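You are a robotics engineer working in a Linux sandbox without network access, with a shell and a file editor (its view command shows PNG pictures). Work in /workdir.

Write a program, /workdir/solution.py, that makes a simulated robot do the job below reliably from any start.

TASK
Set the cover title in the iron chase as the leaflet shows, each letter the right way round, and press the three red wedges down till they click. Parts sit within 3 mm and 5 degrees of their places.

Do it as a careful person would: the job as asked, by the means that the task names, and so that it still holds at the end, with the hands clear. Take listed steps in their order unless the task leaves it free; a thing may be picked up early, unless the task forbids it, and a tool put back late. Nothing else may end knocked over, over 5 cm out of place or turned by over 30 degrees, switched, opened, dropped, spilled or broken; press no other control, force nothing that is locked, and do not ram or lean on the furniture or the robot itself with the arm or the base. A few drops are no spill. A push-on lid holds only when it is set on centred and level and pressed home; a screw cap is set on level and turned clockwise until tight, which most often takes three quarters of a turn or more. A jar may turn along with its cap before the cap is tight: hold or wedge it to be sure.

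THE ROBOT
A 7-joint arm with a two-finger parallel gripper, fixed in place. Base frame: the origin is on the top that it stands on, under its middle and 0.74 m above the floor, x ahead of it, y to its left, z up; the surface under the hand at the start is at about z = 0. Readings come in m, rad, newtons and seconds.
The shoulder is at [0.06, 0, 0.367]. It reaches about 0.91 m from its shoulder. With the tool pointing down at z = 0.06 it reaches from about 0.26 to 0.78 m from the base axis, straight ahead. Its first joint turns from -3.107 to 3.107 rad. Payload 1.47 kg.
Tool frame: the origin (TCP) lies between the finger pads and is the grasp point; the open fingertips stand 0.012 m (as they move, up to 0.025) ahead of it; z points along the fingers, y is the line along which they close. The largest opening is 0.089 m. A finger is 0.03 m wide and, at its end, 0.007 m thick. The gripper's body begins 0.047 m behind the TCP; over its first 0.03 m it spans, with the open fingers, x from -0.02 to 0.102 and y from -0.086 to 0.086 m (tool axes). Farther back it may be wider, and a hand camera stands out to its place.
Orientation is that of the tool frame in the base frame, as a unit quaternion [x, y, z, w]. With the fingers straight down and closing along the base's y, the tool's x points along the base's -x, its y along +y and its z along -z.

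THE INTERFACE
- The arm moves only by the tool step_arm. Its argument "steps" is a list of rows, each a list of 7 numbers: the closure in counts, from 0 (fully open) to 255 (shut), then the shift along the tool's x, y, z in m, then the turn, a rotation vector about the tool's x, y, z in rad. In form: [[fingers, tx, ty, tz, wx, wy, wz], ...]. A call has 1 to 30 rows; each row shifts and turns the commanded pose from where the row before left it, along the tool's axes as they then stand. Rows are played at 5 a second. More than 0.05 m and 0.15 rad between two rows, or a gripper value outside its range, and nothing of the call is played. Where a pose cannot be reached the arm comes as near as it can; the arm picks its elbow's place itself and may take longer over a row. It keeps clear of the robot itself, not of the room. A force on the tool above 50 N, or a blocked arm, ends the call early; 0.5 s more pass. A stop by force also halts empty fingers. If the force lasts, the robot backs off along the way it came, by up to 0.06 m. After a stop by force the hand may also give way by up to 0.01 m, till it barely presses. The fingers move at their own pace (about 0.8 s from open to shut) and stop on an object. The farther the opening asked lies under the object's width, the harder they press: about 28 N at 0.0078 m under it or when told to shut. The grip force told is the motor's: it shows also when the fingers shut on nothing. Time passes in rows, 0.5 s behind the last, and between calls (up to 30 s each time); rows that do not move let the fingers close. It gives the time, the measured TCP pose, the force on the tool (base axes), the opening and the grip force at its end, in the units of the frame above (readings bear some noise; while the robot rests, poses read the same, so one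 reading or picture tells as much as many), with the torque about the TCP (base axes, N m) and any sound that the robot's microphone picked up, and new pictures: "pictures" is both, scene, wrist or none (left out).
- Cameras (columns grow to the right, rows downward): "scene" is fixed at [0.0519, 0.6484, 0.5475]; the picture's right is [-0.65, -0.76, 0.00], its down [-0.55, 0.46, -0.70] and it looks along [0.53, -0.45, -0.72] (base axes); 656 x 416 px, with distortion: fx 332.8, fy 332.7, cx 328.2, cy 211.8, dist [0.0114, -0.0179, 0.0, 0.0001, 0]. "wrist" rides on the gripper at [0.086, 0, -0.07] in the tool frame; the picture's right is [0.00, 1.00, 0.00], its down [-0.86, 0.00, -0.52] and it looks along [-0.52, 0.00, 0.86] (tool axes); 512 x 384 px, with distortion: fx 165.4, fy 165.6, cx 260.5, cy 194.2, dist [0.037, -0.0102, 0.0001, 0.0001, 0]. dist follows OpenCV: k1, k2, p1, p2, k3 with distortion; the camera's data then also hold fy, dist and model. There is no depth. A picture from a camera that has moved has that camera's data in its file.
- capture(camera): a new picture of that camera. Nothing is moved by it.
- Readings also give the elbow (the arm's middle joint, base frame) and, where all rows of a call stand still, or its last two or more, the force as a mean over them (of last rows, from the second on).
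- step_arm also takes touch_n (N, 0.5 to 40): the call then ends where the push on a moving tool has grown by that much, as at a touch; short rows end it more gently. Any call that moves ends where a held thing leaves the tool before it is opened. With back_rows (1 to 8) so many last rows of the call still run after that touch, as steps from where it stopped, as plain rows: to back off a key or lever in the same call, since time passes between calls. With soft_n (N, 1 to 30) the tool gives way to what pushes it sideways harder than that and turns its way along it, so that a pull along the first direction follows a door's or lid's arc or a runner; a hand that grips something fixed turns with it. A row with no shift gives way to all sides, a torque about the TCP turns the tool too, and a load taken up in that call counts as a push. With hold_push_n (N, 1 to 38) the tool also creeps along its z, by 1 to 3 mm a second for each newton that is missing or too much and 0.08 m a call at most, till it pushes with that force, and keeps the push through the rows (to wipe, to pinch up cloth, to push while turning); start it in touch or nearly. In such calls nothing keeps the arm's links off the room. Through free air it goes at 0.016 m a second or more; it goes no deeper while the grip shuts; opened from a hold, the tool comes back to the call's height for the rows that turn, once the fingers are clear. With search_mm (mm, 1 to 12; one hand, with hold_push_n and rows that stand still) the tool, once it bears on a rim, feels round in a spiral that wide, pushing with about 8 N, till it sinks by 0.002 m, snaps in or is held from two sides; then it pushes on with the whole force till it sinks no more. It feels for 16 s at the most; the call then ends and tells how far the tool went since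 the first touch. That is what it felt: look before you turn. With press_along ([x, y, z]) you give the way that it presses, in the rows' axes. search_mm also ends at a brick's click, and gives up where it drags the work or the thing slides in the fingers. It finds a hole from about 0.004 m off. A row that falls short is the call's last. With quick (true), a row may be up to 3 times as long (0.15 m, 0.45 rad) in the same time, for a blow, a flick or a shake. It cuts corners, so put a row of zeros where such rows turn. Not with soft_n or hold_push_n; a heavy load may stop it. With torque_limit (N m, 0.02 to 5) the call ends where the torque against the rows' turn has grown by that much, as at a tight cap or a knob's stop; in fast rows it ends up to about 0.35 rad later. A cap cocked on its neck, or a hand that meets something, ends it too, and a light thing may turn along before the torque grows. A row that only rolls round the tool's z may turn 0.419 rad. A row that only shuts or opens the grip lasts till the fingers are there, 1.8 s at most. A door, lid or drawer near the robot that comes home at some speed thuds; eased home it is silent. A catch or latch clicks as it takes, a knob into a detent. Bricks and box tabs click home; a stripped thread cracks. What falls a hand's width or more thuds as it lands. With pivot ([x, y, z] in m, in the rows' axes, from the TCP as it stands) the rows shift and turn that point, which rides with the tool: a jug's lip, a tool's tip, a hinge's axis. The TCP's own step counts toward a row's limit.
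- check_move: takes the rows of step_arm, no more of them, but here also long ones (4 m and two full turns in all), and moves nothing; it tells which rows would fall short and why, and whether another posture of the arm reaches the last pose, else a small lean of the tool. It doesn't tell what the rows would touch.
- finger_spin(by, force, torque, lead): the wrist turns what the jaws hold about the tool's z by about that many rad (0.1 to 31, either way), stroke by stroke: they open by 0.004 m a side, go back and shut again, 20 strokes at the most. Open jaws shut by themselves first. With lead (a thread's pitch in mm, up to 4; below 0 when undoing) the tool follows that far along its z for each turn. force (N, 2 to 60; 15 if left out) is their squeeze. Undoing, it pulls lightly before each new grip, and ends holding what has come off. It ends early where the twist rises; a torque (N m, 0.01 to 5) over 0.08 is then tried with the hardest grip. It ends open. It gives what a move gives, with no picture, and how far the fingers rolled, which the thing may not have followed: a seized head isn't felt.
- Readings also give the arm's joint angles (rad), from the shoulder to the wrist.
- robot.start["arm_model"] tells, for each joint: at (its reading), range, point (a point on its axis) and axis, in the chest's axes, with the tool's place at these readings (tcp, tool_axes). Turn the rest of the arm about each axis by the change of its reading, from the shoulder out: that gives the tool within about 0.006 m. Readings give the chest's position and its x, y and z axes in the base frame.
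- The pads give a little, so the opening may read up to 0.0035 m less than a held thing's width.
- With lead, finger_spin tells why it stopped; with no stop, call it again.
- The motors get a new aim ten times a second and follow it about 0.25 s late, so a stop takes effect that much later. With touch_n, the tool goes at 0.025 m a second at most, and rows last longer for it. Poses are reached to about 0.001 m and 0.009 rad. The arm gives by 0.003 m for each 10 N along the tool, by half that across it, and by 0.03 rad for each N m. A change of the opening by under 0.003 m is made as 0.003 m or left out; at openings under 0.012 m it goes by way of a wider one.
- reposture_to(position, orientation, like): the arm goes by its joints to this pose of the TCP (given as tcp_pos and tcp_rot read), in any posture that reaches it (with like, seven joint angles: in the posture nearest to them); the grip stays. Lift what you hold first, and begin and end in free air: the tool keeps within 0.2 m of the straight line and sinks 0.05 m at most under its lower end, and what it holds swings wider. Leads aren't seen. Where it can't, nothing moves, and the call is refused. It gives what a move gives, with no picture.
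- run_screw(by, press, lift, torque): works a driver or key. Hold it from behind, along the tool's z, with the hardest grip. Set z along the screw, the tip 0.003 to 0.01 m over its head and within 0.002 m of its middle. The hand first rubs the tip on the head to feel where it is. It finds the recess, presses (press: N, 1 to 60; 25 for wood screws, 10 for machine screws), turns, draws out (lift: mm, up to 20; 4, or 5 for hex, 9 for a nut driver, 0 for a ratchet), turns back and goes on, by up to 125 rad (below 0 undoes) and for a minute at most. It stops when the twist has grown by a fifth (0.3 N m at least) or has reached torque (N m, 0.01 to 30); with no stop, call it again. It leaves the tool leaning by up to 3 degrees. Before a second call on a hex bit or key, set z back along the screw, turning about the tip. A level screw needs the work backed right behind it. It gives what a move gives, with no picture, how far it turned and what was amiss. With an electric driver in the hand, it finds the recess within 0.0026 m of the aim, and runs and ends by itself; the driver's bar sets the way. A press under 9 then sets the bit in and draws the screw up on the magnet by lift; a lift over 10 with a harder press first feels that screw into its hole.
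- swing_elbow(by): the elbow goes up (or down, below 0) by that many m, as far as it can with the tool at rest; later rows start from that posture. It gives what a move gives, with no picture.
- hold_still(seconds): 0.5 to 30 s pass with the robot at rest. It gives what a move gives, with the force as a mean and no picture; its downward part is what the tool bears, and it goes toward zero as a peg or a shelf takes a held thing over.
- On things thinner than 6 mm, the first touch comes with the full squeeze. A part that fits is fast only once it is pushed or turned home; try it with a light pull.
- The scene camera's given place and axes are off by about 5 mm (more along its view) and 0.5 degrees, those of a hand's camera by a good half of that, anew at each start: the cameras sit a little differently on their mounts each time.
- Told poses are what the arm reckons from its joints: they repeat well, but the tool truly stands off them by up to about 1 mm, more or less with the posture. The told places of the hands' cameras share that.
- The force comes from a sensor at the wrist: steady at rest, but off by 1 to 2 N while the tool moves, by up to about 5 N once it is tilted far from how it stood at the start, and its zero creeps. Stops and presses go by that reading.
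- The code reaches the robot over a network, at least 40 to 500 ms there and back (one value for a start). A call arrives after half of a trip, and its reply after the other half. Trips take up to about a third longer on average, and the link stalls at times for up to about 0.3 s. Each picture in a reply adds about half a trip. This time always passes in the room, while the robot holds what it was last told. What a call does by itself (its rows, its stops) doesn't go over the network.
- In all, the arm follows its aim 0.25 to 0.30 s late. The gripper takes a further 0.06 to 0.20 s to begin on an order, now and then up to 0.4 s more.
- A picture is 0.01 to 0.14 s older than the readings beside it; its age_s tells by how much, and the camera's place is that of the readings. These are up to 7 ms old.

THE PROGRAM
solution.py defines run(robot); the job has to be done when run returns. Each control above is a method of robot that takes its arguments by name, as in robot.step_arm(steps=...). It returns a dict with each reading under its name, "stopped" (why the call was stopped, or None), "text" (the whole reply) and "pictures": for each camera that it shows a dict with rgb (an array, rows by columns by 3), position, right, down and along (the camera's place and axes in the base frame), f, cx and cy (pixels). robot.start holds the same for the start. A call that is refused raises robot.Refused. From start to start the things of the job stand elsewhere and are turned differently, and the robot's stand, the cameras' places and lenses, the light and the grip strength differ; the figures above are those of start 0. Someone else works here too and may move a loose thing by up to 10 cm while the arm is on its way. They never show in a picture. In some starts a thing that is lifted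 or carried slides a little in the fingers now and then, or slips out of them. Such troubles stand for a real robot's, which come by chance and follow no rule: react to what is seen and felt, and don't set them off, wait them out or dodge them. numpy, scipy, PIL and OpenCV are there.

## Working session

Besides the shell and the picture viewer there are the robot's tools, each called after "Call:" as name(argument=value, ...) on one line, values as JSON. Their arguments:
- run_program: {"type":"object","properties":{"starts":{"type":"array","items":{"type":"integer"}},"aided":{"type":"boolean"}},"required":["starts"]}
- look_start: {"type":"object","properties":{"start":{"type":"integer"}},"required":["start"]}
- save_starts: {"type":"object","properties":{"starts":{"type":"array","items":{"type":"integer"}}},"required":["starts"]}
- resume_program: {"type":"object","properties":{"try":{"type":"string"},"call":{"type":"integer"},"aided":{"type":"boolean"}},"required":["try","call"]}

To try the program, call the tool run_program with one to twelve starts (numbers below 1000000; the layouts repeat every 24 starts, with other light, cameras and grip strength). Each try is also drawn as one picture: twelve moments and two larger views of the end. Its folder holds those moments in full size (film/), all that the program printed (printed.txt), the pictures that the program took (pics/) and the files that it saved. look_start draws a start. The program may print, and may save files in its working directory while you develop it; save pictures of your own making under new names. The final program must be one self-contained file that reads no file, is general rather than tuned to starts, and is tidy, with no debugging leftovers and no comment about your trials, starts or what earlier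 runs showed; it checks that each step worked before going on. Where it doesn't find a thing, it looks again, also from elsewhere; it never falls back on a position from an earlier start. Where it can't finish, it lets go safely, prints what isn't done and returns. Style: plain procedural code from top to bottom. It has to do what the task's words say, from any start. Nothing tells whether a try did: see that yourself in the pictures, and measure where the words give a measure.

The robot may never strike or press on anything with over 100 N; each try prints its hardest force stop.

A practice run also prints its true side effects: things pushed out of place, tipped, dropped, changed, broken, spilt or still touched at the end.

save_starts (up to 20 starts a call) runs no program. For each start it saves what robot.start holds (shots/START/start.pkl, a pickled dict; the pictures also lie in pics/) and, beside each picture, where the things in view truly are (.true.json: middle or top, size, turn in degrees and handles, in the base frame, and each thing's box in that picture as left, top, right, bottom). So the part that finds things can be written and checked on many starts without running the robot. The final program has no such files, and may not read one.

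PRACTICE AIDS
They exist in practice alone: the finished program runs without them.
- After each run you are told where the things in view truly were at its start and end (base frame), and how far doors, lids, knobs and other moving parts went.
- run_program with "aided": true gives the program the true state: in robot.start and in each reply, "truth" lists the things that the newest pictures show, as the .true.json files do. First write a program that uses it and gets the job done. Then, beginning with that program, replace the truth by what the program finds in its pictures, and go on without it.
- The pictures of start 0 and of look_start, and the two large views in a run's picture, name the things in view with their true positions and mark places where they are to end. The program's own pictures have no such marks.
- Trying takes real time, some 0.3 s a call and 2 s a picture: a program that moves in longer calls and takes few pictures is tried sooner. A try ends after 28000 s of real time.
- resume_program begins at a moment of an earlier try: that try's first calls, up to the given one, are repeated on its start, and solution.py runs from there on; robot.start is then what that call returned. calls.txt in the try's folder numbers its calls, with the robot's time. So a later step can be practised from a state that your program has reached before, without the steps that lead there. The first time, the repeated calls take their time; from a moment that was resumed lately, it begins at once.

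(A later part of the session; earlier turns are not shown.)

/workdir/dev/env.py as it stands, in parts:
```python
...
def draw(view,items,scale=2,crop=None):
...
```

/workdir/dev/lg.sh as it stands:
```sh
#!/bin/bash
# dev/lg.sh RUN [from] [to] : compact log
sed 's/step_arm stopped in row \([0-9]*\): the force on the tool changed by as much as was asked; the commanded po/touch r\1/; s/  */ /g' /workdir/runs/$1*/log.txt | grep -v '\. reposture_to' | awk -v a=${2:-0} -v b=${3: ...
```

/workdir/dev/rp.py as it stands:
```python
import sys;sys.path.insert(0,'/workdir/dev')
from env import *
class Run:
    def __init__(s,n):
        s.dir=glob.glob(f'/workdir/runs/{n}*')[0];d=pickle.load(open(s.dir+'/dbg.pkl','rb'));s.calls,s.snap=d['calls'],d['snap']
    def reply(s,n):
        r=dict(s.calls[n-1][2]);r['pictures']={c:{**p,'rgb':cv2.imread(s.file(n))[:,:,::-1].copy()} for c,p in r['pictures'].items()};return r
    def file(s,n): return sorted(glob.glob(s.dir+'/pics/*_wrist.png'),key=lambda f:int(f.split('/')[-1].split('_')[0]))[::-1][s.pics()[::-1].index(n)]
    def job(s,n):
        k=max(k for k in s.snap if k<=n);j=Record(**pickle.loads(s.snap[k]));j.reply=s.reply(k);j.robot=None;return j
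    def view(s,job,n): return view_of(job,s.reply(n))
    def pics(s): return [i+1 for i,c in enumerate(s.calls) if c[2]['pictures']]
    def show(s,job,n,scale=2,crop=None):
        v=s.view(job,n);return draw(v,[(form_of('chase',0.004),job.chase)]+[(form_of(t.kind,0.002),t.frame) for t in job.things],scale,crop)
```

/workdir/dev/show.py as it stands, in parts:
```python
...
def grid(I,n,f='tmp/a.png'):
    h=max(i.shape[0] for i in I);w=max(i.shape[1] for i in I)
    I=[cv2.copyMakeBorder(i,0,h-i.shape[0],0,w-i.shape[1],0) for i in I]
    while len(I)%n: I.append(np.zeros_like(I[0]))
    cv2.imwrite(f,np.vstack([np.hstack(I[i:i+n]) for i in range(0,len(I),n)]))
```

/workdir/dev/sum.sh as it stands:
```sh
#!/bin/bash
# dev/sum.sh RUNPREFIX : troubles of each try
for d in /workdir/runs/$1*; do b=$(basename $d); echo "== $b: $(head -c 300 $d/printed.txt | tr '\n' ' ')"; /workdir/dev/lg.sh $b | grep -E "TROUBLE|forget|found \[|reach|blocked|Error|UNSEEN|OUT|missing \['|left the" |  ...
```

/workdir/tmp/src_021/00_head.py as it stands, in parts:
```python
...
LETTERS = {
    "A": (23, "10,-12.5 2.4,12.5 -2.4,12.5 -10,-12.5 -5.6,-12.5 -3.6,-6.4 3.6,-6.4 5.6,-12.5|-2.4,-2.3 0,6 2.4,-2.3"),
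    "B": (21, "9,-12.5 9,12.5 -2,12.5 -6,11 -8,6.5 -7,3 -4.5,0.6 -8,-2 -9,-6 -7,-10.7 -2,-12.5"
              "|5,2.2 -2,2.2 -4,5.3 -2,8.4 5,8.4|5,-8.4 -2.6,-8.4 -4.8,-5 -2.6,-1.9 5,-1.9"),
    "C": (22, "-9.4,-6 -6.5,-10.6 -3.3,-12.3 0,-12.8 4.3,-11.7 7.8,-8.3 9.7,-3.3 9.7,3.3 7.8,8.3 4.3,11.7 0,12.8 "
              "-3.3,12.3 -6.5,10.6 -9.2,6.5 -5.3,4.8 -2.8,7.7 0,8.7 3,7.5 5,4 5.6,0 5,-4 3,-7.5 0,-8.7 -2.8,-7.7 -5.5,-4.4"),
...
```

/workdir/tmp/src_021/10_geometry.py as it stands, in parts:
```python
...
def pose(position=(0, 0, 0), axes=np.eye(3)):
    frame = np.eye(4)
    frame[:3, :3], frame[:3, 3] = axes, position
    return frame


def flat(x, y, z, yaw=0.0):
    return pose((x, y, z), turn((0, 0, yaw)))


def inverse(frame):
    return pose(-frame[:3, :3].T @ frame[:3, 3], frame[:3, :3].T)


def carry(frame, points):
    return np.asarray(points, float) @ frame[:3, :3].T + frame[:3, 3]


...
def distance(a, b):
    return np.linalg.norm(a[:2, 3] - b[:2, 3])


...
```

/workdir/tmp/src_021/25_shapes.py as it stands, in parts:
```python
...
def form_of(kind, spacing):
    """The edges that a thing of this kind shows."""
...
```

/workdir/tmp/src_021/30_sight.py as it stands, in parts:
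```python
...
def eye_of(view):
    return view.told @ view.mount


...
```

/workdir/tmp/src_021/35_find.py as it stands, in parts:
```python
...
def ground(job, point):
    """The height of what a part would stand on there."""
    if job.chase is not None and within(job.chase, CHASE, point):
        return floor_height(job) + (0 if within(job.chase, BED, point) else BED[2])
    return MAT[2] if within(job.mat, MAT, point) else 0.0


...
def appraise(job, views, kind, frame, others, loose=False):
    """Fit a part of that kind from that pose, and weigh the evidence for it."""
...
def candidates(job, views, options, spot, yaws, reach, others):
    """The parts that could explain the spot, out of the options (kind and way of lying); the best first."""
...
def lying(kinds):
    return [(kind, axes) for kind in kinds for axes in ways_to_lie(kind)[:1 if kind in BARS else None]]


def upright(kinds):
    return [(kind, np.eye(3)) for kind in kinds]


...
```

Call:
run_program(starts=[97,99,100,101,111,112,113,118])

```text
start 97: the program ran to its end; ended at 1673 s after 715 calls; force stops 0; side effects: none; picture: runs/023_start97/film.png
truly, at the start (base frame, m): iron chase middle [0.3, 0.29, 0.014], turned -90.0 degrees; letter n block middle [0.435, 0.345, 0.018], turned 64.0 degrees; letter e block middle [0.458, 0.48, 0.018], turned 25.0 degrees; letter d block middle [0.315, 0.728, 0.018], turned 16.0 degrees; letter r block middle [0.474, 0.535, 0.018], turned -140.0 degrees; letter a block middle [0.204, 0.68, 0.018], turned -110.0 degrees; letter g block middle [0.471, 0.586, 0.018], turned -177.0 degrees; flower block middle [0.421, 0.295, 0.018], turned 112.0 degrees; letter y block middle [0.131, 0.583, 0.011], turned 162.0 degrees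; letter r block middle [0.366, 0.455, 0.018], turned 172.0 degrees; letter a block middle [0.192, 0.735, 0.018], turned -103.0 degrees; letter i block middle [0.287, 0.509, 0.018], turned 170.0 degrees; letter d block middle [0.226, 0.416, 0.018], turned -91.0 degrees; flower block middle [0.156, 0.628, 0.018], turned 11.0 degrees; long bar middle [0.442, 0.04, 0.015], turned -119.0 degrees; long bar middle [0.262, 0.07, 0.015], turned -113.0 degrees
truly, at the end (base frame, m): iron chase middle [0.301, 0.291, 0.014], turned -90.0 degrees; letter n block middle [0.33, 0.362, 0.021], turned 90.0 degrees; letter e block middle [0.33, 0.342, 0.021], turned -90.0 degrees; letter d block middle [0.291, 0.269, 0.021], turned -90.0 degrees; letter r block middle [0.291, 0.325, 0.021], turned -90.0 degrees; letter a block middle [0.329, 0.278, 0.021], turned -90.0 degrees; letter g block middle [0.329, 0.255, 0.021], turned -90.0 degrees; flower block middle [0.292, 0.366, 0.021], turned 90.0 degrees; letter y block middle [0.291, 0.347, 0.021], turned -90.0 degrees; letter r block middle [0.329, 0.3, 0.021], turned -90.0 degrees; letter a block middle [0.291, 0.303, 0.021], turned -90.0 degrees; letter i block middle [0.291, 0.286, 0.021], turned -90.0 degrees; letter d block middle [0.329, 0.322, 0.021], turned -90.0 degrees; flower block middle [0.291, 0.251, 0.021], turned 90.0 degrees; long bar middle [0.269, 0.308, 0.018], turned -90.0 degrees; long bar middle [0.352, 0.308, 0.018], turned -90.0 degrees
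The title is set and the wedges have clicked.
cpu 73 real 2011 s, sim 1673 s, troubles 1

start 99: the program ran to its end; ended at 1742 s after 755 calls; force stops 0; side effects: none; picture: runs/023_start99/film.png
truly, at the start (base frame, m): iron chase middle [0.286, 0.302, 0.014], turned -89.0 degrees; letter n block middle [0.347, 0.469, 0.018], turned 98.0 degrees; letter e block middle [0.478, 0.562, 0.015], turned -69.0 degrees; letter d block middle [0.319, 0.545, 0.018], turned -143.0 degrees; letter r block middle [0.261, 0.506, 0.018], turned -81.0 degrees; letter a block middle [0.154, 0.749, 0.018], turned 17.0 degrees; letter g block middle [0.244, 0.446, 0.018], turned 83.0 degrees; flower block middle [0.34, 0.183, 0.018], turned 102.0 degrees; letter y block middle [0.252, 0.742, 0.018], turned -41.0 degrees; letter r block middle [0.199, 0.485, 0.018], turned 106.0 degrees; letter a block middle [0.447, 0.374, 0.018], turned -179.0 degrees; letter i block middle [0.377, 0.712, 0.018], turned -47.0 degrees; letter d block middle [0.217, 0.672, 0.018], turned -44.0 degrees; flower block middle [0.166, 0.358, 0.018], turned -90.0 degrees; long bar middle [0.416, 0.148, 0.015], turned 70.0 degrees; long bar middle [0.396, 0.034, 0.015], turned -20.0 degrees
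truly, at the end (base frame, m): iron chase middle [0.286, 0.303, 0.014], turned -89.0 degrees; letter n block middle [0.314, 0.376, 0.021], turned 91.0 degrees; letter e block middle [0.314, 0.355, 0.021], turned -89.0 degrees; letter d block middle [0.314, 0.335, 0.021], turned -89.0 degrees; letter r block middle [0.276, 0.338, 0.021], turned -89.0 degrees; letter a block middle [0.277, 0.316, 0.021], turned -89.0 degrees; letter g block middle [0.315, 0.268, 0.021], turned -89.0 degrees; flower block middle [0.276, 0.378, 0.021], turned 91.0 degrees; letter y block middle [0.276, 0.36, 0.021], turned -89.0 degrees; letter r block middle [0.315, 0.313, 0.021], turned -89.0 degrees; letter a block middle [0.315, 0.291, 0.021], turned -89.0 degrees; letter i block middle [0.277, 0.298, 0.021], turned -89.0 degrees; letter d block middle [0.277, 0.281, 0.021], turned -89.0 degrees; flower block middle [0.277, 0.264, 0.021], turned -89.0 degrees; long bar middle [0.337, 0.322, 0.018], turned 91.0 degrees; long bar middle [0.254, 0.321, 0.018], turned 91.0 degrees
The title is set and the wedges have clicked.
cpu 74 real 2034 s, sim 1742 s, troubles 0

start 100: the program ran to its end; ended at 1417 s after 653 calls; force stops 0; side effects: none; picture: runs/023_start100/film.png
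truly, at the start (base frame, m): iron chase middle [0.3, 0.24, 0.014], turned -90.0 degrees; letter n block middle [0.403, 0.315, 0.018], turned -14.0 degrees; letter e block middle [0.264, 0.409, 0.018], turned -26.0 degrees; letter d block middle [0.48, 0.627, 0.018], turned -123.0 degrees; letter r block middle [0.174, 0.697, 0.016], turned 6.0 degrees; letter a block middle [0.452, 0.502, 0.018], turned 85.0 degrees; letter g block middle [0.148, 0.528, 0.016], turned -132.0 degrees; flower block middle [0.389, 0.712, 0.007], turned 63.0 degrees; letter y block middle [0.179, 0.297, 0.018], turned -9.0 degrees; letter r block middle [0.158, 0.463, 0.018], turned 86.0 degrees; letter a block middle [0.148, 0.349, 0.016], turned -70.0 degrees; letter i block middle [0.276, 0.655, 0.018], turned 10.0 degrees; letter d block middle [0.403, 0.449, 0.018], turned -149.0 degrees; flower block middle [0.208, 0.366, 0.018], turned -176.0 degrees; long bar middle [0.44, 0.102, 0.015], turned -114.0 degrees; long bar middle [0.491, -0.017, 0.015], turned 157.0 degrees
truly, at the end (base frame, m): iron chase middle [0.3, 0.24, 0.014], turned -90.0 degrees; letter n block middle [0.329, 0.312, 0.021], turned 90.0 degrees; letter e block middle [0.329, 0.292, 0.021], turned -90.0 degrees; letter d block middle [0.291, 0.218, 0.021], turned -90.0 degrees; letter r block middle [0.291, 0.275, 0.021], turned -90.0 degrees; letter a block middle [0.291, 0.253, 0.021], turned -90.0 degrees; letter g block middle [0.329, 0.205, 0.021], turned -90.0 degrees; flower block middle [0.291, 0.201, 0.021], turned -90.0 degrees; letter y block middle [0.291, 0.297, 0.021], turned -90.0 degrees; letter r block middle [0.329, 0.25, 0.021], turned -90.0 degrees; letter a block middle [0.329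, 0.227, 0.021], turned -90.0 degrees; letter i block middle [0.291, 0.235, 0.021], turned 90.0 degrees; letter d block middle [0.329, 0.271, 0.021], turned -90.0 degrees; flower block middle [0.291, 0.315, 0.021], turned -90.0 degrees; long bar middle [0.352, 0.258, 0.018], turned -90.0 degrees; long bar middle [0.269, 0.258, 0.018], turned -90.0 degrees
The title is set and the wedges have clicked.
cpu 71 real 1777 s, sim 1416 s, troubles 0

start 101: the program ran to its end; ended at 1587 s after 663 calls; force stops 0; side effects: none; picture: runs/023_start101/film.png
truly, at the start (base frame, m): iron chase middle [0.295, 0.296, 0.014], turned -90.0 degrees; letter n block middle [0.424, 0.329, 0.018], turned 38.0 degrees; letter e block middle [0.381, 0.722, 0.018], turned 132.0 degrees; letter d block middle [0.431, 0.382, 0.018], turned 116.0 degrees; letter r block middle [0.182, 0.418, 0.018], turned 134.0 degrees; letter a block middle [0.156, 0.524, 0.018], turned 97.0 degrees; letter g block middle [0.323, 0.703, 0.018], turned -30.0 degrees; flower block middle [0.497, 0.621, 0.007], turned 25.0 degrees; letter y block middle [0.15, 0.317, 0.018], turned -77.0 degrees; letter r block middle [0.153, 0.659, 0.018], turned -49.0 degrees; letter a block middle [0.201, 0.674, 0.018], turned 170.0 degrees; letter i block middle [0.303, 0.424, 0.018], turned 180.0 degrees; letter d block middle [0.312, 0.521, 0.018], turned -39.0 degrees; flower block middle [0.249, 0.45, 0.018], turned 130.0 degrees; long bar middle [0.286, 0.066, 0.015], turned 13.0 degrees; long bar middle [0.283, 0.163, 0.015], turned -178.0 degrees
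truly, at the end (base frame, m): iron chase middle [0.296, 0.297, 0.014], turned -90.0 degrees; letter n block middle [0.325, 0.368, 0.021], turned 90.0 degrees; letter e block middle [0.325, 0.348, 0.021], turned -90.0 degrees; letter d block middle [0.324, 0.328, 0.021], turned -90.0 degrees; letter r block middle [0.324, 0.306, 0.021], turned -90.0 degrees; letter a block middle [0.324, 0.284, 0.021], turned -90.0 degrees; letter g block middle [0.324, 0.261, 0.021], turned -90.0 degrees; flower block middle [0.286, 0.257, 0.021], turned -90.0 degrees; letter y block middle [0.287, 0.353, 0.021], turned -90.0 degrees; letter r block middle [0.286, 0.331, 0.021], turned -90.0 degrees; letter a block middle [0.286, 0.309, 0.021], turned -90.0 degrees; letter i block middle [0.286, 0.291, 0.021], turned -90.0 degrees; letter d block middle [0.286, 0.275, 0.021], turned -90.0 degrees; flower block middle [0.287, 0.371, 0.021], turned 90.0 degrees; long bar middle [0.264, 0.314, 0.018], turned -90.0 degrees; long bar middle [0.347, 0.314, 0.018], turned -90.0 degrees
The title is set and the wedges have clicked.
cpu 72 real 1890 s, sim 1586 s, troubles 0

start 111: the program ran to its end; ended at 1420 s after 628 calls; force stops 0; side effects: none; picture: runs/023_start111/film.png
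truly, at the start (base frame, m): iron chase middle [0.3, 0.19, 0.014], turned -90.0 degrees; letter n block middle [0.191, 0.291, 0.018], turned 7.0 degrees; letter e block middle [0.437, 0.144, 0.018], turned 148.0 degrees; letter d block middle [0.229, 0.485, 0.018], turned 120.0 degrees; letter r block middle [0.415, 0.364, 0.018], turned 174.0 degrees; letter a block middle [0.449, 0.241, 0.018], turned 141.0 degrees; letter g block middle [0.132, 0.519, 0.011], turned 178.0 degrees; flower block middle [0.3, 0.449, 0.018], turned -4.0 degrees; letter y block middle [0.247, 0.61, 0.018], turned 153.0 degrees; letter r block middle [0.144, 0.434, 0.015], turned -37.0 degrees; letter a block middle [0.423, 0.46, 0.018], turned -165.0 degrees; letter i block middle [0.295, 0.326, 0.018], turned -147.0 degrees; letter d block middle [0.147, 0.588, 0.016], turned 139.0 degrees; flower block middle [0.37, 0.493, 0.018], turned -162.0 degrees; long bar middle [0.426, -0.278, 0.008], turned 176.0 degrees; long bar middle [0.145, 0.249, 0.009], turned 90.0 degrees
truly, at the end (base frame, m): iron chase middle [0.3, 0.19, 0.014], turned -90.0 degrees; letter n block middle [0.329, 0.262, 0.021], turned 90.0 degrees; letter e block middle [0.329, 0.242, 0.021], turned -90.0 degrees; letter d block middle [0.329, 0.221, 0.021], turned -90.0 degrees; letter r block middle [0.329, 0.2, 0.021], turned -90.0 degrees; letter a block middle [0.329, 0.177, 0.021], turned -90.0 degrees; letter g block middle [0.329, 0.154, 0.021], turned -90.0 degrees; flower block middle [0.291, 0.265, 0.021], turned 90.0 degrees; letter y block middle [0.291, 0.247, 0.021], turned -90.0 degrees; letter r block middle [0.291, 0.225, 0.021], turned -90.0 degrees; letter a block middle [0.291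, 0.202, 0.021], turned -90.0 degrees; letter i block middle [0.291, 0.185, 0.021], turned -90.0 degrees; letter d block middle [0.291, 0.168, 0.021], turned -90.0 degrees; flower block middle [0.291, 0.15, 0.021], turned -90.0 degrees; long bar middle [0.269, 0.207, 0.018], turned 90.0 degrees; long bar middle [0.352, 0.208, 0.018], turned 90.0 degrees
The title is set and the wedges have clicked.
cpu 65 real 1743 s, sim 1420 s, troubles 0

start 112: the program ran to its end; ended at 1122 s after 520 calls; force stops 0; side effects: none; picture: runs/023_start112/film.png
truly, at the start (base frame, m): iron chase middle [0.383, 0.057, 0.014], turned -87.0 degrees; letter n block middle [0.205, 0.116, 0.018], turned 106.0 degrees; letter e block middle [0.369, 0.289, 0.018], turned 142.0 degrees; letter d block middle [0.052, 0.302, 0.018], turned 114.0 degrees; letter r block middle [0.261, 0.255, 0.018], turned 30.0 degrees; letter a block middle [0.18, 0.335, 0.018], turned 156.0 degrees; letter g block middle [0.234, 0.381, 0.018], turned -122.0 degrees; flower block middle [0.144, 0.427, 0.018], turned -165.0 degrees; letter y block middle [0.223, 0.489, 0.012], turned 57.0 degrees; letter r block middle [0.163, 0.139, 0.018], turned -73.0 degrees; letter a block middle [0.067, 0.395, 0.018], turned 60.0 degrees; letter i block middle [0.173, 0.047, 0.018], turned -12.0 degrees; letter d block middle [0.231, 0.292, 0.018], turned -139.0 degrees; flower block middle [0.19, -0.001, 0.007], turned -40.0 degrees; long bar middle [0.535, -0.035, 0.015], turned -137.0 degrees; long bar middle [0.487, -0.148, 0.015], turned -27.0 degrees
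truly, at the end (base frame, m): iron chase middle [0.383, 0.058, 0.014], turned -87.0 degrees; letter n block middle [0.408, 0.131, 0.021], turned 93.0 degrees; letter e block middle [0.409, 0.111, 0.021], turned -87.0 degrees; letter d block middle [0.052, 0.302, 0.018], turned 114.0 degrees; letter r block middle [0.411, 0.068, 0.021], turned -87.0 degrees; letter a block middle [0.412, 0.046, 0.021], turned -87.0 degrees; letter g block middle [0.413, 0.023, 0.021], turned -87.0 degrees; flower block middle [0.37, 0.132, 0.021], turned -87.0 degrees; letter y block middle [0.371, 0.114, 0.021], turned -87.0 degrees; letter r block middle [0.372, 0.092, 0.021], turned -87.0 degrees; letter a block middle [0.373, 0.068, 0.021], turned -87.0 degrees; letter i block middle [0.173, 0.047, 0.018], turned -12.0 degrees; letter d block middle [0.41, 0.09, 0.021], turned -87.0 degrees; flower block middle [0.19, -0.001, 0.007], turned -40.0 degrees; long bar middle [0.433, 0.077, 0.018], turned -87.0 degrees; long bar middle [0.487, -0.148, 0.015], turned -27.0 degrees
Stopped: the letter I could not be got into its place.
Not done: the letter I is not seen in its place; the letter D is not seen in its place; a flower block is not seen in its place; the long bar is not seen in its place; the side bar is not seen in its place; the short wedge is not seen in its place; the short wedge is not seen in its place; the long wedge is not seen in its place.
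cpu 145 real 1369 s, sim 1122 s, troubles 25

start 113: the program ran to its end; ended at 1794 s after 768 calls; force stops 0; side effects: none; picture: runs/023_start113/film.png
truly, at the start (base frame, m): iron chase middle [0.378, 0.083, 0.014], turned -35.0 degrees; letter n block middle [0.675, 0.309, 0.018], turned 171.0 degrees; letter e block middle [0.607, -0.027, 0.018], turned -22.0 degrees; letter d block middle [0.495, -0.116, 0.018], turned -26.0 degrees; letter r block middle [0.556, 0.25, 0.018], turned 81.0 degrees; letter a block middle [0.608, 0.402, 0.017], turned 79.0 degrees; letter g block middle [0.793, 0.186, 0.018], turned -8.0 degrees; flower block middle [0.7, 0.08, 0.018], turned 132.0 degrees; letter y block middle [0.398, -0.129, 0.018], turned -121.0 degrees; letter r block middle [0.458, 0.185, 0.018], turned -162.0 degrees; letter a block middle [0.545, -0.055, 0.018], turned 64.0 degrees; letter i block middle [0.764, 0.062, 0.006], turned -73.0 degrees; letter d block middle [0.686, 0.194, 0.018], turned 118.0 degrees; flower block middle [0.723, 0.039, 0.016], turned 73.0 degrees; long bar middle [0.304, -0.381, 0.008], turned 45.0 degrees; long bar middle [0.262, -0.221, 0.015], turned 24.0 degrees
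truly, at the end (base frame, m): iron chase middle [0.378, 0.083, 0.014], turned -35.0 degrees; letter n block middle [0.336, 0.148, 0.021], turned 145.0 degrees; letter e block middle [0.353, 0.136, 0.021], turned -35.0 degrees; letter d block middle [0.369, 0.125, 0.021], turned -35.0 degrees; letter r block middle [0.344, 0.096, 0.021], turned -35.0 degrees; letter a block middle [0.363, 0.083, 0.021], turned -35.0 degrees; letter g block middle [0.424, 0.086, 0.021], turned -35.0 degrees; flower block middle [0.312, 0.119, 0.021], turned 145.0 degrees; letter y block middle [0.327, 0.108, 0.021], turned -35.0 degrees; letter r block middle [0.387, 0.112, 0.021], turned -35.0 degrees; letter a block middle [0.405, 0.099, 0.021], turned -35.0 degrees; letter i block middle [0.377, 0.073, 0.021], turned 145.0 degrees; letter d block middle [0.391, 0.063, 0.021], turned -35.0 degrees; flower block middle [0.405, 0.053, 0.021], turned -35.0 degrees; long bar middle [0.346, 0.067, 0.018], turned 145.0 degrees; long bar middle [0.393, 0.135, 0.018], turned -35.0 degrees
The title is set and the wedges have clicked.
cpu 235 real 2210 s, sim 1794 s, troubles 1

start 118: the program ran to its end; ended at 1603 s after 625 calls; force stops 0; side effects: none; picture: runs/023_start118/film.png
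truly, at the start (base frame, m): iron chase middle [0.239, 0.342, 0.014], turned -11.0 degrees; letter n block middle [0.297, 0.5, 0.018], turned -11.0 degrees; letter e block middle [0.168, 0.69, 0.018], turned 105.0 degrees; letter d block middle [0.436, 0.215, 0.018], turned -18.0 degrees; letter r block middle [0.438, 0.713, 0.018], turned 130.0 degrees; letter a block middle [0.219, 0.699, 0.018], turned -99.0 degrees; letter g block middle [0.267, 0.549, 0.018], turned -81.0 degrees; flower block middle [0.464, 0.398, 0.018], turned -109.0 degrees; letter y block middle [0.149, 0.561, 0.016], turned -28.0 degrees; letter r block middle [0.431, 0.524, 0.018], turned 174.0 degrees; letter a block middle [0.271, 0.711, 0.018], turned 78.0 degrees; letter i block middle [0.135, 0.613, 0.006], turned 167.0 degrees; letter d block middle [0.355, 0.545, 0.018], turned -24.0 degrees; flower block middle [0.232, 0.205, 0.018], turned -161.0 degrees; long bar middle [0.34, 0.06, 0.015], turned -54.0 degrees; long bar middle [0.198, 0.116, 0.015], turned 93.0 degrees
truly, at the end (base frame, m): iron chase middle [0.239, 0.343, 0.014], turned -10.0 degrees; letter n block middle [0.174, 0.384, 0.021], turned -10.0 degrees; letter e block middle [0.193, 0.38, 0.021], turned -10.0 degrees; letter d block middle [0.259, 0.329, 0.021], turned -10.0 degrees; letter r block middle [0.203, 0.34, 0.021], turned -10.0 degrees; letter a block middle [0.257, 0.368, 0.021], turned -10.0 degrees; letter g block middle [0.279, 0.364, 0.021], turned -10.0 degrees; flower block middle [0.276, 0.326, 0.021], turned 170.0 degrees; letter y block middle [0.182, 0.344, 0.021], turned -10.0 degrees; letter r block middle [0.235, 0.373, 0.021], turned -10.0 degrees; letter a block middle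 [0.225, 0.336, 0.021], turned -10.0 degrees; letter i block middle [0.242, 0.333, 0.021], turned -10.0 degrees; letter d block middle [0.214, 0.376, 0.021], turned -10.0 degrees; flower block middle [0.164, 0.347, 0.021], turned 170.0 degrees; long bar middle [0.216, 0.314, 0.018], turned -10.0 degrees; long bar middle [0.231, 0.396, 0.018], turned -10.0 degrees
The title is set and the wedges have clicked.
cpu 66 real 1900 s, sim 1603 s, troubles 0
```

```bash
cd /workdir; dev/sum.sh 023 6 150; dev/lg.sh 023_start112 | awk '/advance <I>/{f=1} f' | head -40
```

```text
== 023_start100: The title is set and the wedges have clicked. cpu 71 real 1777 s, sim 1416 s, troubles 0 
 38 80.5 forget [short wedge [ 380.6 -206.0 16.0] m0.76 r0.00]
 46 98.1 forget [short wedge [ 438.4 -121.0 15.8] m0.77 r0.00]
 54 115.6 forget [long wedge [ 313.4 -218.9 14.6] up[-0.2 -0.0 1.0] m0.82 r0.00]
 64 136.9 forget [* [386.2 709.1 7.2] up[-1.0 -0.0 -0.0] m0.79 r0.00]
 114 249.0 forget [G [146.4 527.9 16.4] up[-0.2 0.2 1.0] m0.65 r0.69]
 158 346.7 scan for ['G'] found [G [146.0 528.0 16.2] up[-0.2 0.2 1.0] m0.76 r0.80]
== 023_start101: The title is set and the wedges have clicked. cpu 72 real 1890 s, sim 1586 s, troubles 0 
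 38 89.6 forget [short wedge [359.1 -95.7 15.9] m0.79 r0.00]
 46 108.6 forget [short wedge [501.0 -89.3 8.4] up[-0.0 1.0 0.3] m0.84 r0.00]
 54 127.8 forget [long wedge [ 239.2 -147.7 14.4] up[-0.0 1.0 0.3] m0.75 r0.00]
 64 152.2 forget [* [497.7 622.0 7.2] up[-1.0 -0.0 0.0] m0.66 r0.00]
 131 315.7 forget [E [382.7 466.1 17.5] m0.68 r0.00]
 240 586.9 forget [G [376.2 461.0 17.5] m0.68 r0.00]
== 023_start111: The title is set and the wedges have clicked. cpu 65 real 1743 s, sim 1420 s, troubles 0 
 38 86.9 forget [short wedge [ 368.1 -209.2 15.8] m0.82 r0.00]
 46 104.4 forget [short wedge [ 433.4 -136.4 15.9] m0.83 r0.00]
 54 122.3 forget [long wedge [ 215.4 -136.7 15.9] m0.82 r0.00]
 63 140.9 forget [R [144.1 432.5 16.0] up[0.2 0.2 1.0] m0.61 r0.58]
 71 159.8 forget [G [132.3 517.7 11.1] up[1.0 0.0 0.0] m0.78 r0.00]
 244 563.0 forget [G [201.2 504.1 17.5] m0.68 r0.00]
== 023_start112: Stopped: the letter I could not be got into its place. Not done: the letter I is not seen in its place; the letter D is not seen in its place; a flower block is not seen in its place; the long bar is not seen in its place; the side bar is not seen in its place; the short wedge is not seen in its pla
 38 89.0 forget [short wedge [ 610.7 -142.2 15.8] m0.76 r0.00]
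 46 106.1 forget [short wedge [ 694.5 -132.5 15.8] m0.81 r0.00]
 54 123.2 forget [long wedge [ 574.9 -256.8 16.0] m0.81 r0.00]
 63 141.9 forget [R [162.3 137.8 17.9] m0.54 r0.61]
 71 159.7 forget [I [194.1 0.9 8.6] up[-1.0 0.0 -0.0] m0.61 r0.38]
 81 181.3 forget [* [173.5 46.3 16.9] up[ 0.0 -0.0 -1.0] m0.54 r0.00]
== 023_start113: The title is set and the wedges have clicked. cpu 235 real 2210 s, sim 1794 s, troubles 1 
 39 80.3 forget [short wedge [ 252.2 -327.8 15.8] m0.82 r0.00]
 47 97.7 forget [short wedge [ 142.4 -302.2 16.0] m0.82 r0.00]
 55 115.5 forget [long wedge [ 126.2 -196.2 16.1] m0.82 r0.00]
 66 137.6 forget [I [763.3 61.8 6.1] up[-1.0 -0.0 0.0] m0.72 r0.00]
 135 292.4 forget [E [537.9 35.5 17.5] m0.69 r0.00]
 159 345.8 forget [Y [ 396.4 -129.3 17.5] m0.68 r0.82]
== 023_start118: The title is set and the wedges have clicked. cpu 66 real 1900 s, sim 1603 s, troubles 0 
 38 101.8 forget [short wedge [ 343.0 -111.9 15.9] m0.79 r0.00]
 46 122.8 forget [short wedge [420.4 -47.2 16.0] m0.78 r0.00]
 54 144.2 forget [long wedge [ 230.8 -118.0 15.9] m0.79 r0.00]
 63 166.5 forget [Y [149.2 559.8 16.6] up[0.3 0.1 1.0] m0.64 r0.64]
 71 188.9 forget [I [138.7 612.0 6.1] up[-1.0 0.0 -0.0] m0.71 r0.52]
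 331 861.8 forget [R [289.7 469.6 17.5] m0.70 r0.00]
== 023_start97: The title is set and the wedges have clicked. cpu 73 real 2011 s, sim 1673 s, troubles 1 
 38 87.0 forget [short wedge [ 356.6 -121.4 15.9] m0.78 r0.00]
 46 106.0 forget [short wedge [383.4 -60.9 15.9] m0.75 r0.00]
 54 125.3 forget [long wedge [240.0 -30.5 15.8] m0.77 r0.00]
 63 145.4 forget [Y [129.5 583.0 11.0] up[ 1.0 -0.0 0.0] m0.71 r0.00]
 130 303.1 forget [E [289.1 441.0 17.5] m0.60 r0.00]
 239 555.6 forget [G [229.3 455.8 17.5] m0.64 r0.00]
== 023_start99: The title is set and the wedges have clicked. cpu 74 real 2034 s, sim 1742 s, troubles 0 
 38 94.5 forget [short wedge [ 383.2 -132.4 15.9] m0.77 r0.00]
 46 113.6 forget [short wedge [ 322.6 -170.4 8.3] up[-0.0 1.0 0.3] m0.80 r0.00]
 54 132.7 forget [long wedge [ 267.1 -173.0 8.3] up[-0.0 1.0 0.3] m0.80 r0.00]
 85 203.9 forget [E [477.8 563.0 16.3] up[-0.1 -0.2 1.0] m0.63 r0.81]
 137 306.8 scan for ['E'] found [E [477.9 563.0 16.3] up[-0.1 -0.2 1.0] m0.60 r0.79]
 167 378.5 forget [E [333.2 468.2 17.5] m0.60 r0.00]
 438 958.1 advance <I>
 438 958.1 inspect [I [192.7 -1.3 6.1] up[-1.0 -0.0 -0.0] m0.66 r0.42]
 440 961.5 refresh [0.0 2.2 0.3] [-0.6 0.0 0.0]
 440 961.5 scan for ['*', '*', 'P'] found
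 440 961.5 stage [I [191.8 0.7 6.0] up[-1.0 0.0 -0.0] m0.66 r0.08] <I>
 440 961.5 TROUBLE in pick : there is no way to grip the letter I
 440 961.5 recover
 440 961.5 free_hand
 441 961.5 . hold_still [0.28, -0.14, 0.02, 2.88, 0.19, 0.9, 1.27]
 441 965.6 advance <I>
 441 965.6 inspect [I [191.8 0.7 6.0] up[-1.0 0.0 -0.0] m0.66 r0.08]
 443 967.7 refresh [-0.0 0.1 -0.1] [ 0.3 -0.0 0.0]
 443 967.7 scan for ['*', '*', 'P'] found
 443 967.7 stage [I [191.6 0.7 6.0] up[-1.0 0.0 -0.0] m0.66 r0.09] <I>
 443 967.7 TROUBLE in pick : there is no way to grip the letter I
 443 967.7 recover
 443 967.7 free_hand
 444 967.7 . hold_still [0.29, -0.14, 0.03, 2.88, 0.19, 0.89, 1.29]
 444 971.9 advance <I>
 444 971.9 inspect [I [191.6 0.7 6.0] up[-1.0 0.0 -0.0] m0.66 r0.09]
 446 973.9 refresh [ 0.0 0.0 -0.0] [0.1 0.0 0.0]
 446 973.9 scan for ['*', '*', 'P'] found
 446 973.9 stage [I [191.6 0.7 6.0] up[-1.0 0.0 -0.0] m0.66 r0.09] <I>
 446 973.9 TROUBLE in pick : there is no way to grip the letter I
 446 973.9 recover
 446 973.9 free_hand
 447 973.9 . hold_still [0.29, -0.14, 0.03, 2.88, 0.19, 0.89, 1.29]
 447 978.1 advance <I>
 447 978.1 inspect [I [191.6 0.7 6.0] up[-1.0 0.0 -0.0] m0.66 r0.09]
 449 980.2 refresh [ 0.0 -0.0 -0.0] [-0.1 0.0 -0.0]
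 449 980.2 scan for ['*', '*', 'P'] found
 449 980.2 stage [I [191.6 0.7 6.0] up[-1.0 0.0 -0.0] m0.66 r0.09] <I>
 449 980.2 TROUBLE in pick : there is no way to grip the letter I
 449 980.2 recover
 449 980.2 free_hand
 450 980.2 . hold_still [0.29, -0.14, 0.03, 2.88, 0.19, 0.89, 1.29]
 450 984.4 advance <I>
 450 984.4 inspect [I [191.6 0.7 6.0] up[-1.0 0.0 -0.0] m0.66 r0.09]
 452 986.4 refresh [-0.0 0.0 0.0] [ 0.1 -0.0 0.0]
 452 986.4 scan for ['*', '*', 'P'] found
```

View /workdir/runs/023_start112/film.png

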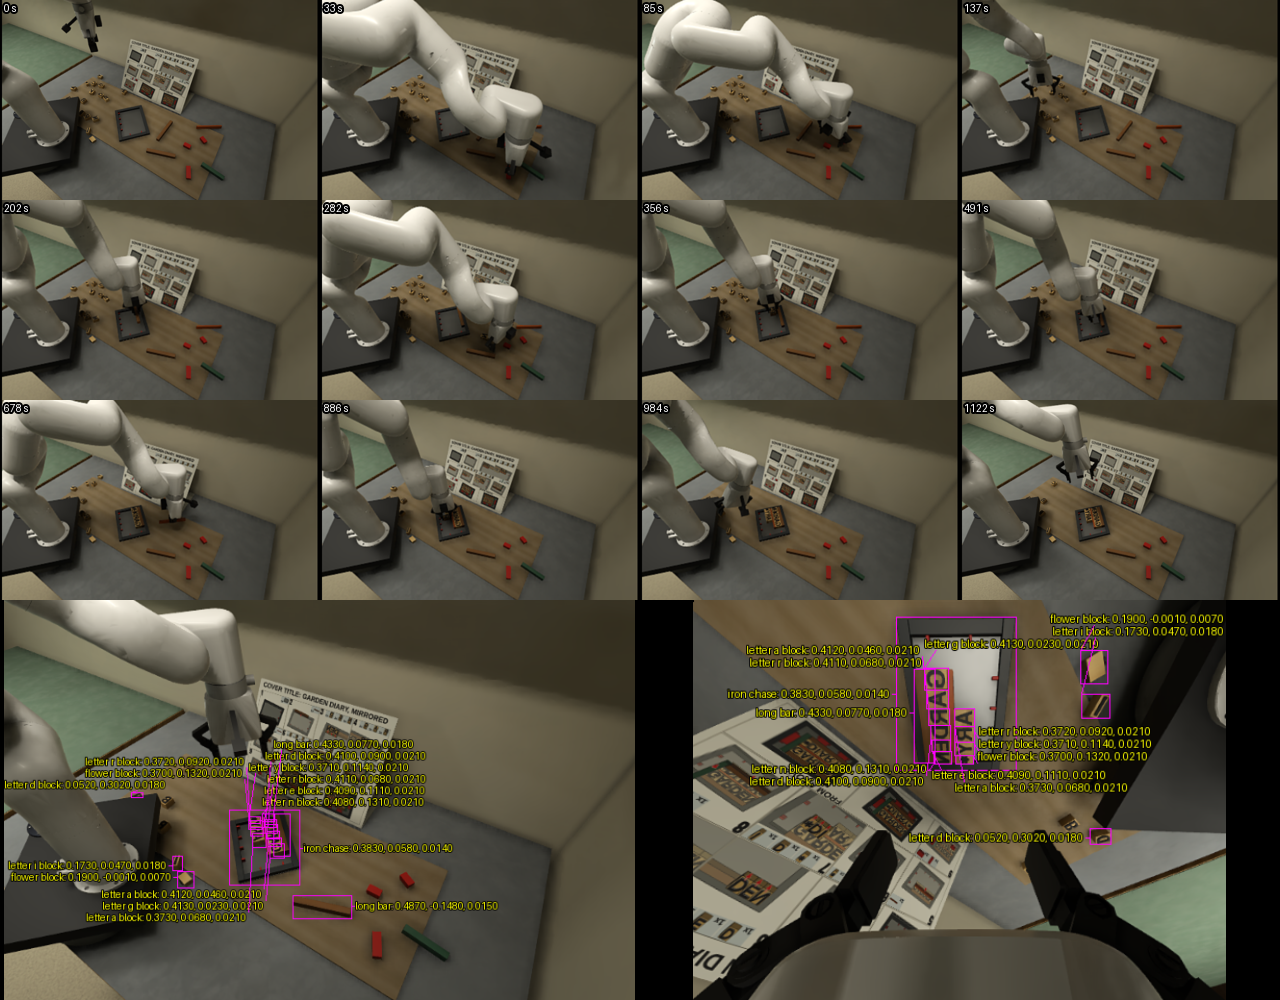

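```bash
cd /workdir; export OMP_NUM_THREADS=1 OPENBLAS_NUM_THREADS=1; dev/lg.sh 023_start112 0 110 | cut -c1-160; cat > tmp/k7.py <<'E'
import sys;sys.path.insert(0,'/workdir/dev')
from rp import *
R=Run('023_start112');job=R.job(200)
ns=[n for n in R.pics() if 63<n<86 or 438<n<444]
ims=[]
for n in ns:
    v=R.view(job,n)
    im=draw(v,[],4,([0.182,0.024,0.015],400));cv2.putText(im,str(n),(5,20),0,0.7,(0,0,255),2);ims.append(im)
    print(n,eye_of(v)[:3,3]*1e3)
grid(ims,4)
E
python tmp/k7.py
```

```text
 0 0.0 survey
 30 52.4 scan for found
 30 52.4 identify [short wedge [ 610.7 -142.2 15.8] m0.76 r0.00]
 38 89.0 forget [short wedge [ 610.7 -142.2 15.8] m0.76 r0.00]
 38 89.0 identify [short wedge [ 694.5 -132.5 15.8] m0.81 r0.00]
 46 106.1 forget [short wedge [ 694.5 -132.5 15.8] m0.81 r0.00]
 46 106.1 identify [long wedge [ 574.9 -256.8 16.0] m0.81 r0.00]
 54 123.2 forget [long wedge [ 574.9 -256.8 16.0] m0.81 r0.00]
 54 123.2 identify [R [162.3 137.8 17.9] m0.54 r0.61]
 63 141.9 forget [R [162.3 137.8 17.9] m0.54 r0.61]
 63 141.9 identify [I [194.1 0.9 8.6] up[-1.0 0.0 -0.0] m0.61 r0.38]
 71 159.7 forget [I [194.1 0.9 8.6] up[-1.0 0.0 -0.0] m0.61 r0.38]
 73 164.8 identify [* [173.5 46.3 16.9] up[ 0.0 -0.0 -1.0] m0.54 r0.00]
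 81 181.3 forget [* [173.5 46.3 16.9] up[ 0.0 -0.0 -1.0] m0.54 r0.00]
 81 181.3 mount [ 2.7 2.5 -2.5] [-0.1 -0.1 0.1] missing ['*', '*', 'P'] 22
 81 181.3 advance <long bar>
 81 181.3 inspect [long bar [534.4 -35.3 14.9] m0.77 r0.00]
 83 186.7 refresh [ 0.5 -0.3 0.1] [0.0 0.0 0.0]
 83 186.7 scan for ['*', '*', 'P'] found
 83 186.7 set_in [long bar [534.9 -35.2 14.9] m0.77 r0.00] <long bar>
 86 192.1 refresh [-0.2 0.0 0.0] [ 0.0 -0.0 0.0]
 89 199.5 took: opening 14.8 width 15.0 q [-0.1 0.5 0.0 2.2 -0.0 0.5 -0.8]
 91 201.8 in hand [ 0.1 -0.1 0.6] [-0.3 -0.6 -0.0]
 91 201.8 chase [-0.5 0.1 -0.0] [ 0.0 -0.0 -0.2] match 0.67
 92 201.8 ! touch r20 [-0.1 -0.5 0.8]
 92 206.4 lowered: off [ 0.4 0.1 -0.4] [-0.2 0.1 0.1] q [ 0.2 0.4 0.0 2.6 -0.0 0.1 -1.4]
 93 206.4 ! touch r7s [-0.1 -1.0 0.2]
 96 212.5 push [long bar [413.6 74.8 18.0] m0.77 r0.00] <long bar>
 100 220.2 ! touch r19 [-0.9 -0.6 0.0]
 101 227.8 pushed to [ 1.4 0.5 -0.0] force [ 0.6 -0.9 -0.0]
 103 230.2 chase [ 0.2 0.0 -0.0] [-0.0 0.0 0.2] match 0.78
 103 230.2 form (1)
 103 230.2 -> miss [ 0.6 0.3 -0.1] 0.0 deg things 22
 103 230.2 advance <N>
 103 230.2 inspect [N [204.7 115.2 17.9] m0.57 r0.75]
 105 234.6 refresh [ 0.6 -0.3 -0.5] [-0.0 0.0 0.4]
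 105 234.6 scan for ['*', '*', 'P'] found
 105 234.6 stage [N [204.8 115.9 17.4] m0.57 r0.87] <N>
 108 241.1 refresh [-0.0 0.0 0.1] [ 0.0 -0.0 0.3]
65 [207.16 -75.22 183.07]
67 [349.29 -75.73 143.63]
69 [351.61  75.5  141.57]
71 [209.61  81.18 181.46]
73 [379.98  91.33 133.15]
75 [223.54   7.33 182.88]
77 [342.51  31.12 143.33]
79 [287.74 172.84 141.37]
81 [184.01 113.25 180.73]
83 [536.12 -32.86 176.21]
440 [279.56  -3.86 175.65]
443 [277.63  -0.52 175.85]
```

View /workdir/tmp/a.png

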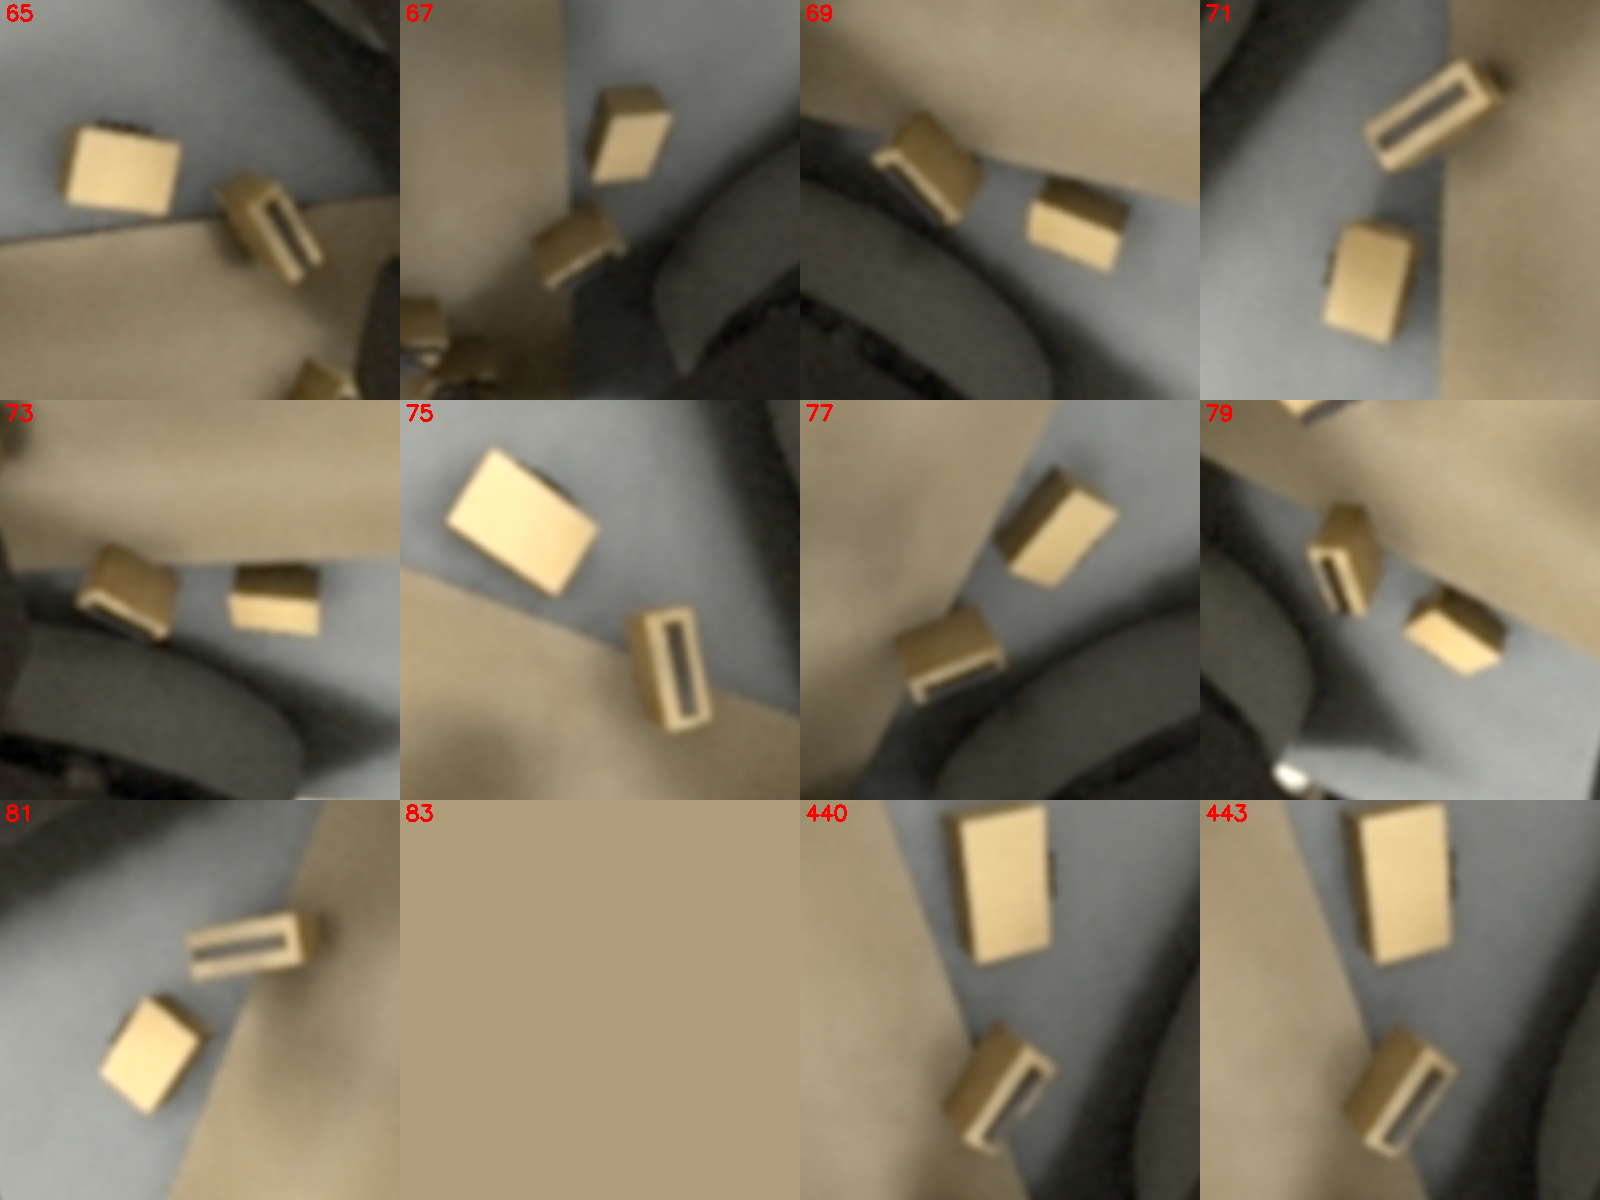

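```bash
cd /workdir; export OMP_NUM_THREADS=1 OPENBLAS_NUM_THREADS=1; cat > tmp/k8.py <<'E'
import sys;sys.path.insert(0,'/workdir/dev')
from rp import *
R=Run('023_start112');job=R.job(81)
def d(t): return '%s %s up%s m%.2f seen %.0f r%.2f off %.2f merit %.1f real %s'%(t.kind,t.frame[:3,3]*1e3,t.frame[2,:3],t.match,t.seen,t.read,t.off_colour,t.merit,t.real)
views=[R.view(job,n) for n in (75,77,79,81)]
spot=np.array([0.1735,0.0463,0.0169]);yaws=np.arange(0, 2 * np.pi, np.pi / 12)
print('ground',ground(job,spot),carry(inverse(job.mat),spot))
for t in candidates(job,views,upright(LETTERS)+lying(['*','P']),spot,yaws,0.012,job.things): print(d(t))
print('true');t=appraise(job,views,'I',flat(0.173,0.047,0.0175,np.radians(-12)),job.things);print(d(t))
t2=appraise(job,views,'I',flat(0.173,0.047,0.0175,np.radians(-12)),job.things,True);print(d(t2))
ims=[draw(v,[(form_of('I',0.002),t2.frame)],6,(spot,400)) for v in views]
views=[R.view(job,n) for n in (73,65,67,69,71)]
spot=np.array([0.194,0.001,0.008])
print()
for t in candidates(job,views,upright(LETTERS)+lying(['*','I','P']),spot,yaws,0.012,[]): print(d(t))
ims+=[draw(v,[(form_of(t.kind,0.002),t.frame) for t in job.things if distance(t.frame,pose(spot))<0.02],6,(spot,400)) for v in views[1:]]
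grid(ims,4)
E
python tmp/k8.py
```

```text
ground 0.006 [-0.12 -0.16  0.02]
I [173.24  46.36  17.33] up[0. 0. 1.] m0.57 seen 241 r0.81 off 0.00 merit 109.5 real True
I [173.24  46.36  17.33] up[-0. -0.  1.] m0.57 seen 241 r0.77 off 0.00 merit 106.0 real True
I [173.09  46.4   17.16] up[0.02 0.02 1.  ] m0.60 seen 201 r0.79 off 0.00 merit 87.8 real True
I [173.09  46.4   17.16] up[-0.02 -0.02  1.  ] m0.60 seen 201 r0.76 off 0.00 merit 85.3 real True
* [173.48  46.7   16.85] up[ 0. -0. -1.] m0.61 seen 224 r0.00 off 0.00 merit 68.4 real True
* [173.48  46.7   16.85] up[-0.  0. -1.] m0.60 seen 224 r0.00 off 0.00 merit 68.3 real True
I [172.83  46.63  16.21] up[0.  0.1 1. ] m0.55 seen 151 r0.75 off 0.00 merit 54.0 real True
true
I [173.24  46.36  17.33] up[-0. -0.  1.] m0.57 seen 241 r0.77 off 0.00 merit 106.0 real True
I [173.1   46.4   17.18] up[-0.02 -0.02  1.  ] m0.60 seen 202 r0.76 off 0.00 merit 85.9 real True

I [192.56   0.57   6.49] up[-1.  0. -0.] m0.66 seen 381 r0.42 off 0.00 merit 162.0 real True
* [192.86   0.63   7.04] up[-1.  0. -0.] m0.67 seen 368 r0.08 off 0.00 merit 138.0 real True
* [192.86   0.63   7.04] up[-1.  0. -0.] m0.67 seen 368 r0.08 off 0.00 merit 138.0 real True
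I [192.73   0.59   7.33] up[-1.    0.01 -0.05] m0.66 seen 369 r0.38 off 0.00 merit 137.7 real True
I [192.75   0.59   7.6 ] up[-1.    0.02 -0.06] m0.66 seen 369 r0.36 off 0.00 merit 135.4 real True
* [190.35  -1.07   7.07] up[-1. -0.  0.] m0.73 seen 297 r0.00 off 0.00 merit 128.2 real True
I [190.03  -1.09   6.59] up[-1. -0.  0.] m0.73 seen 290 r0.00 off 0.00 merit 123.7 real True
* [192.78   0.61   7.15] up[-1.    0.01 -0.03] m0.67 seen 359 r0.07 off 0.00 merit 121.2 real True
P [193.79   0.65   8.43] up[-1.  0. -0.] m0.52 seen 464 r0.22 off 0.00 merit 108.3 real True
P [191.24  -0.86   8.33] up[-1. -0.  0.] m0.60 seen 319 r0.00 off 0.00 merit 96.9 real True
```

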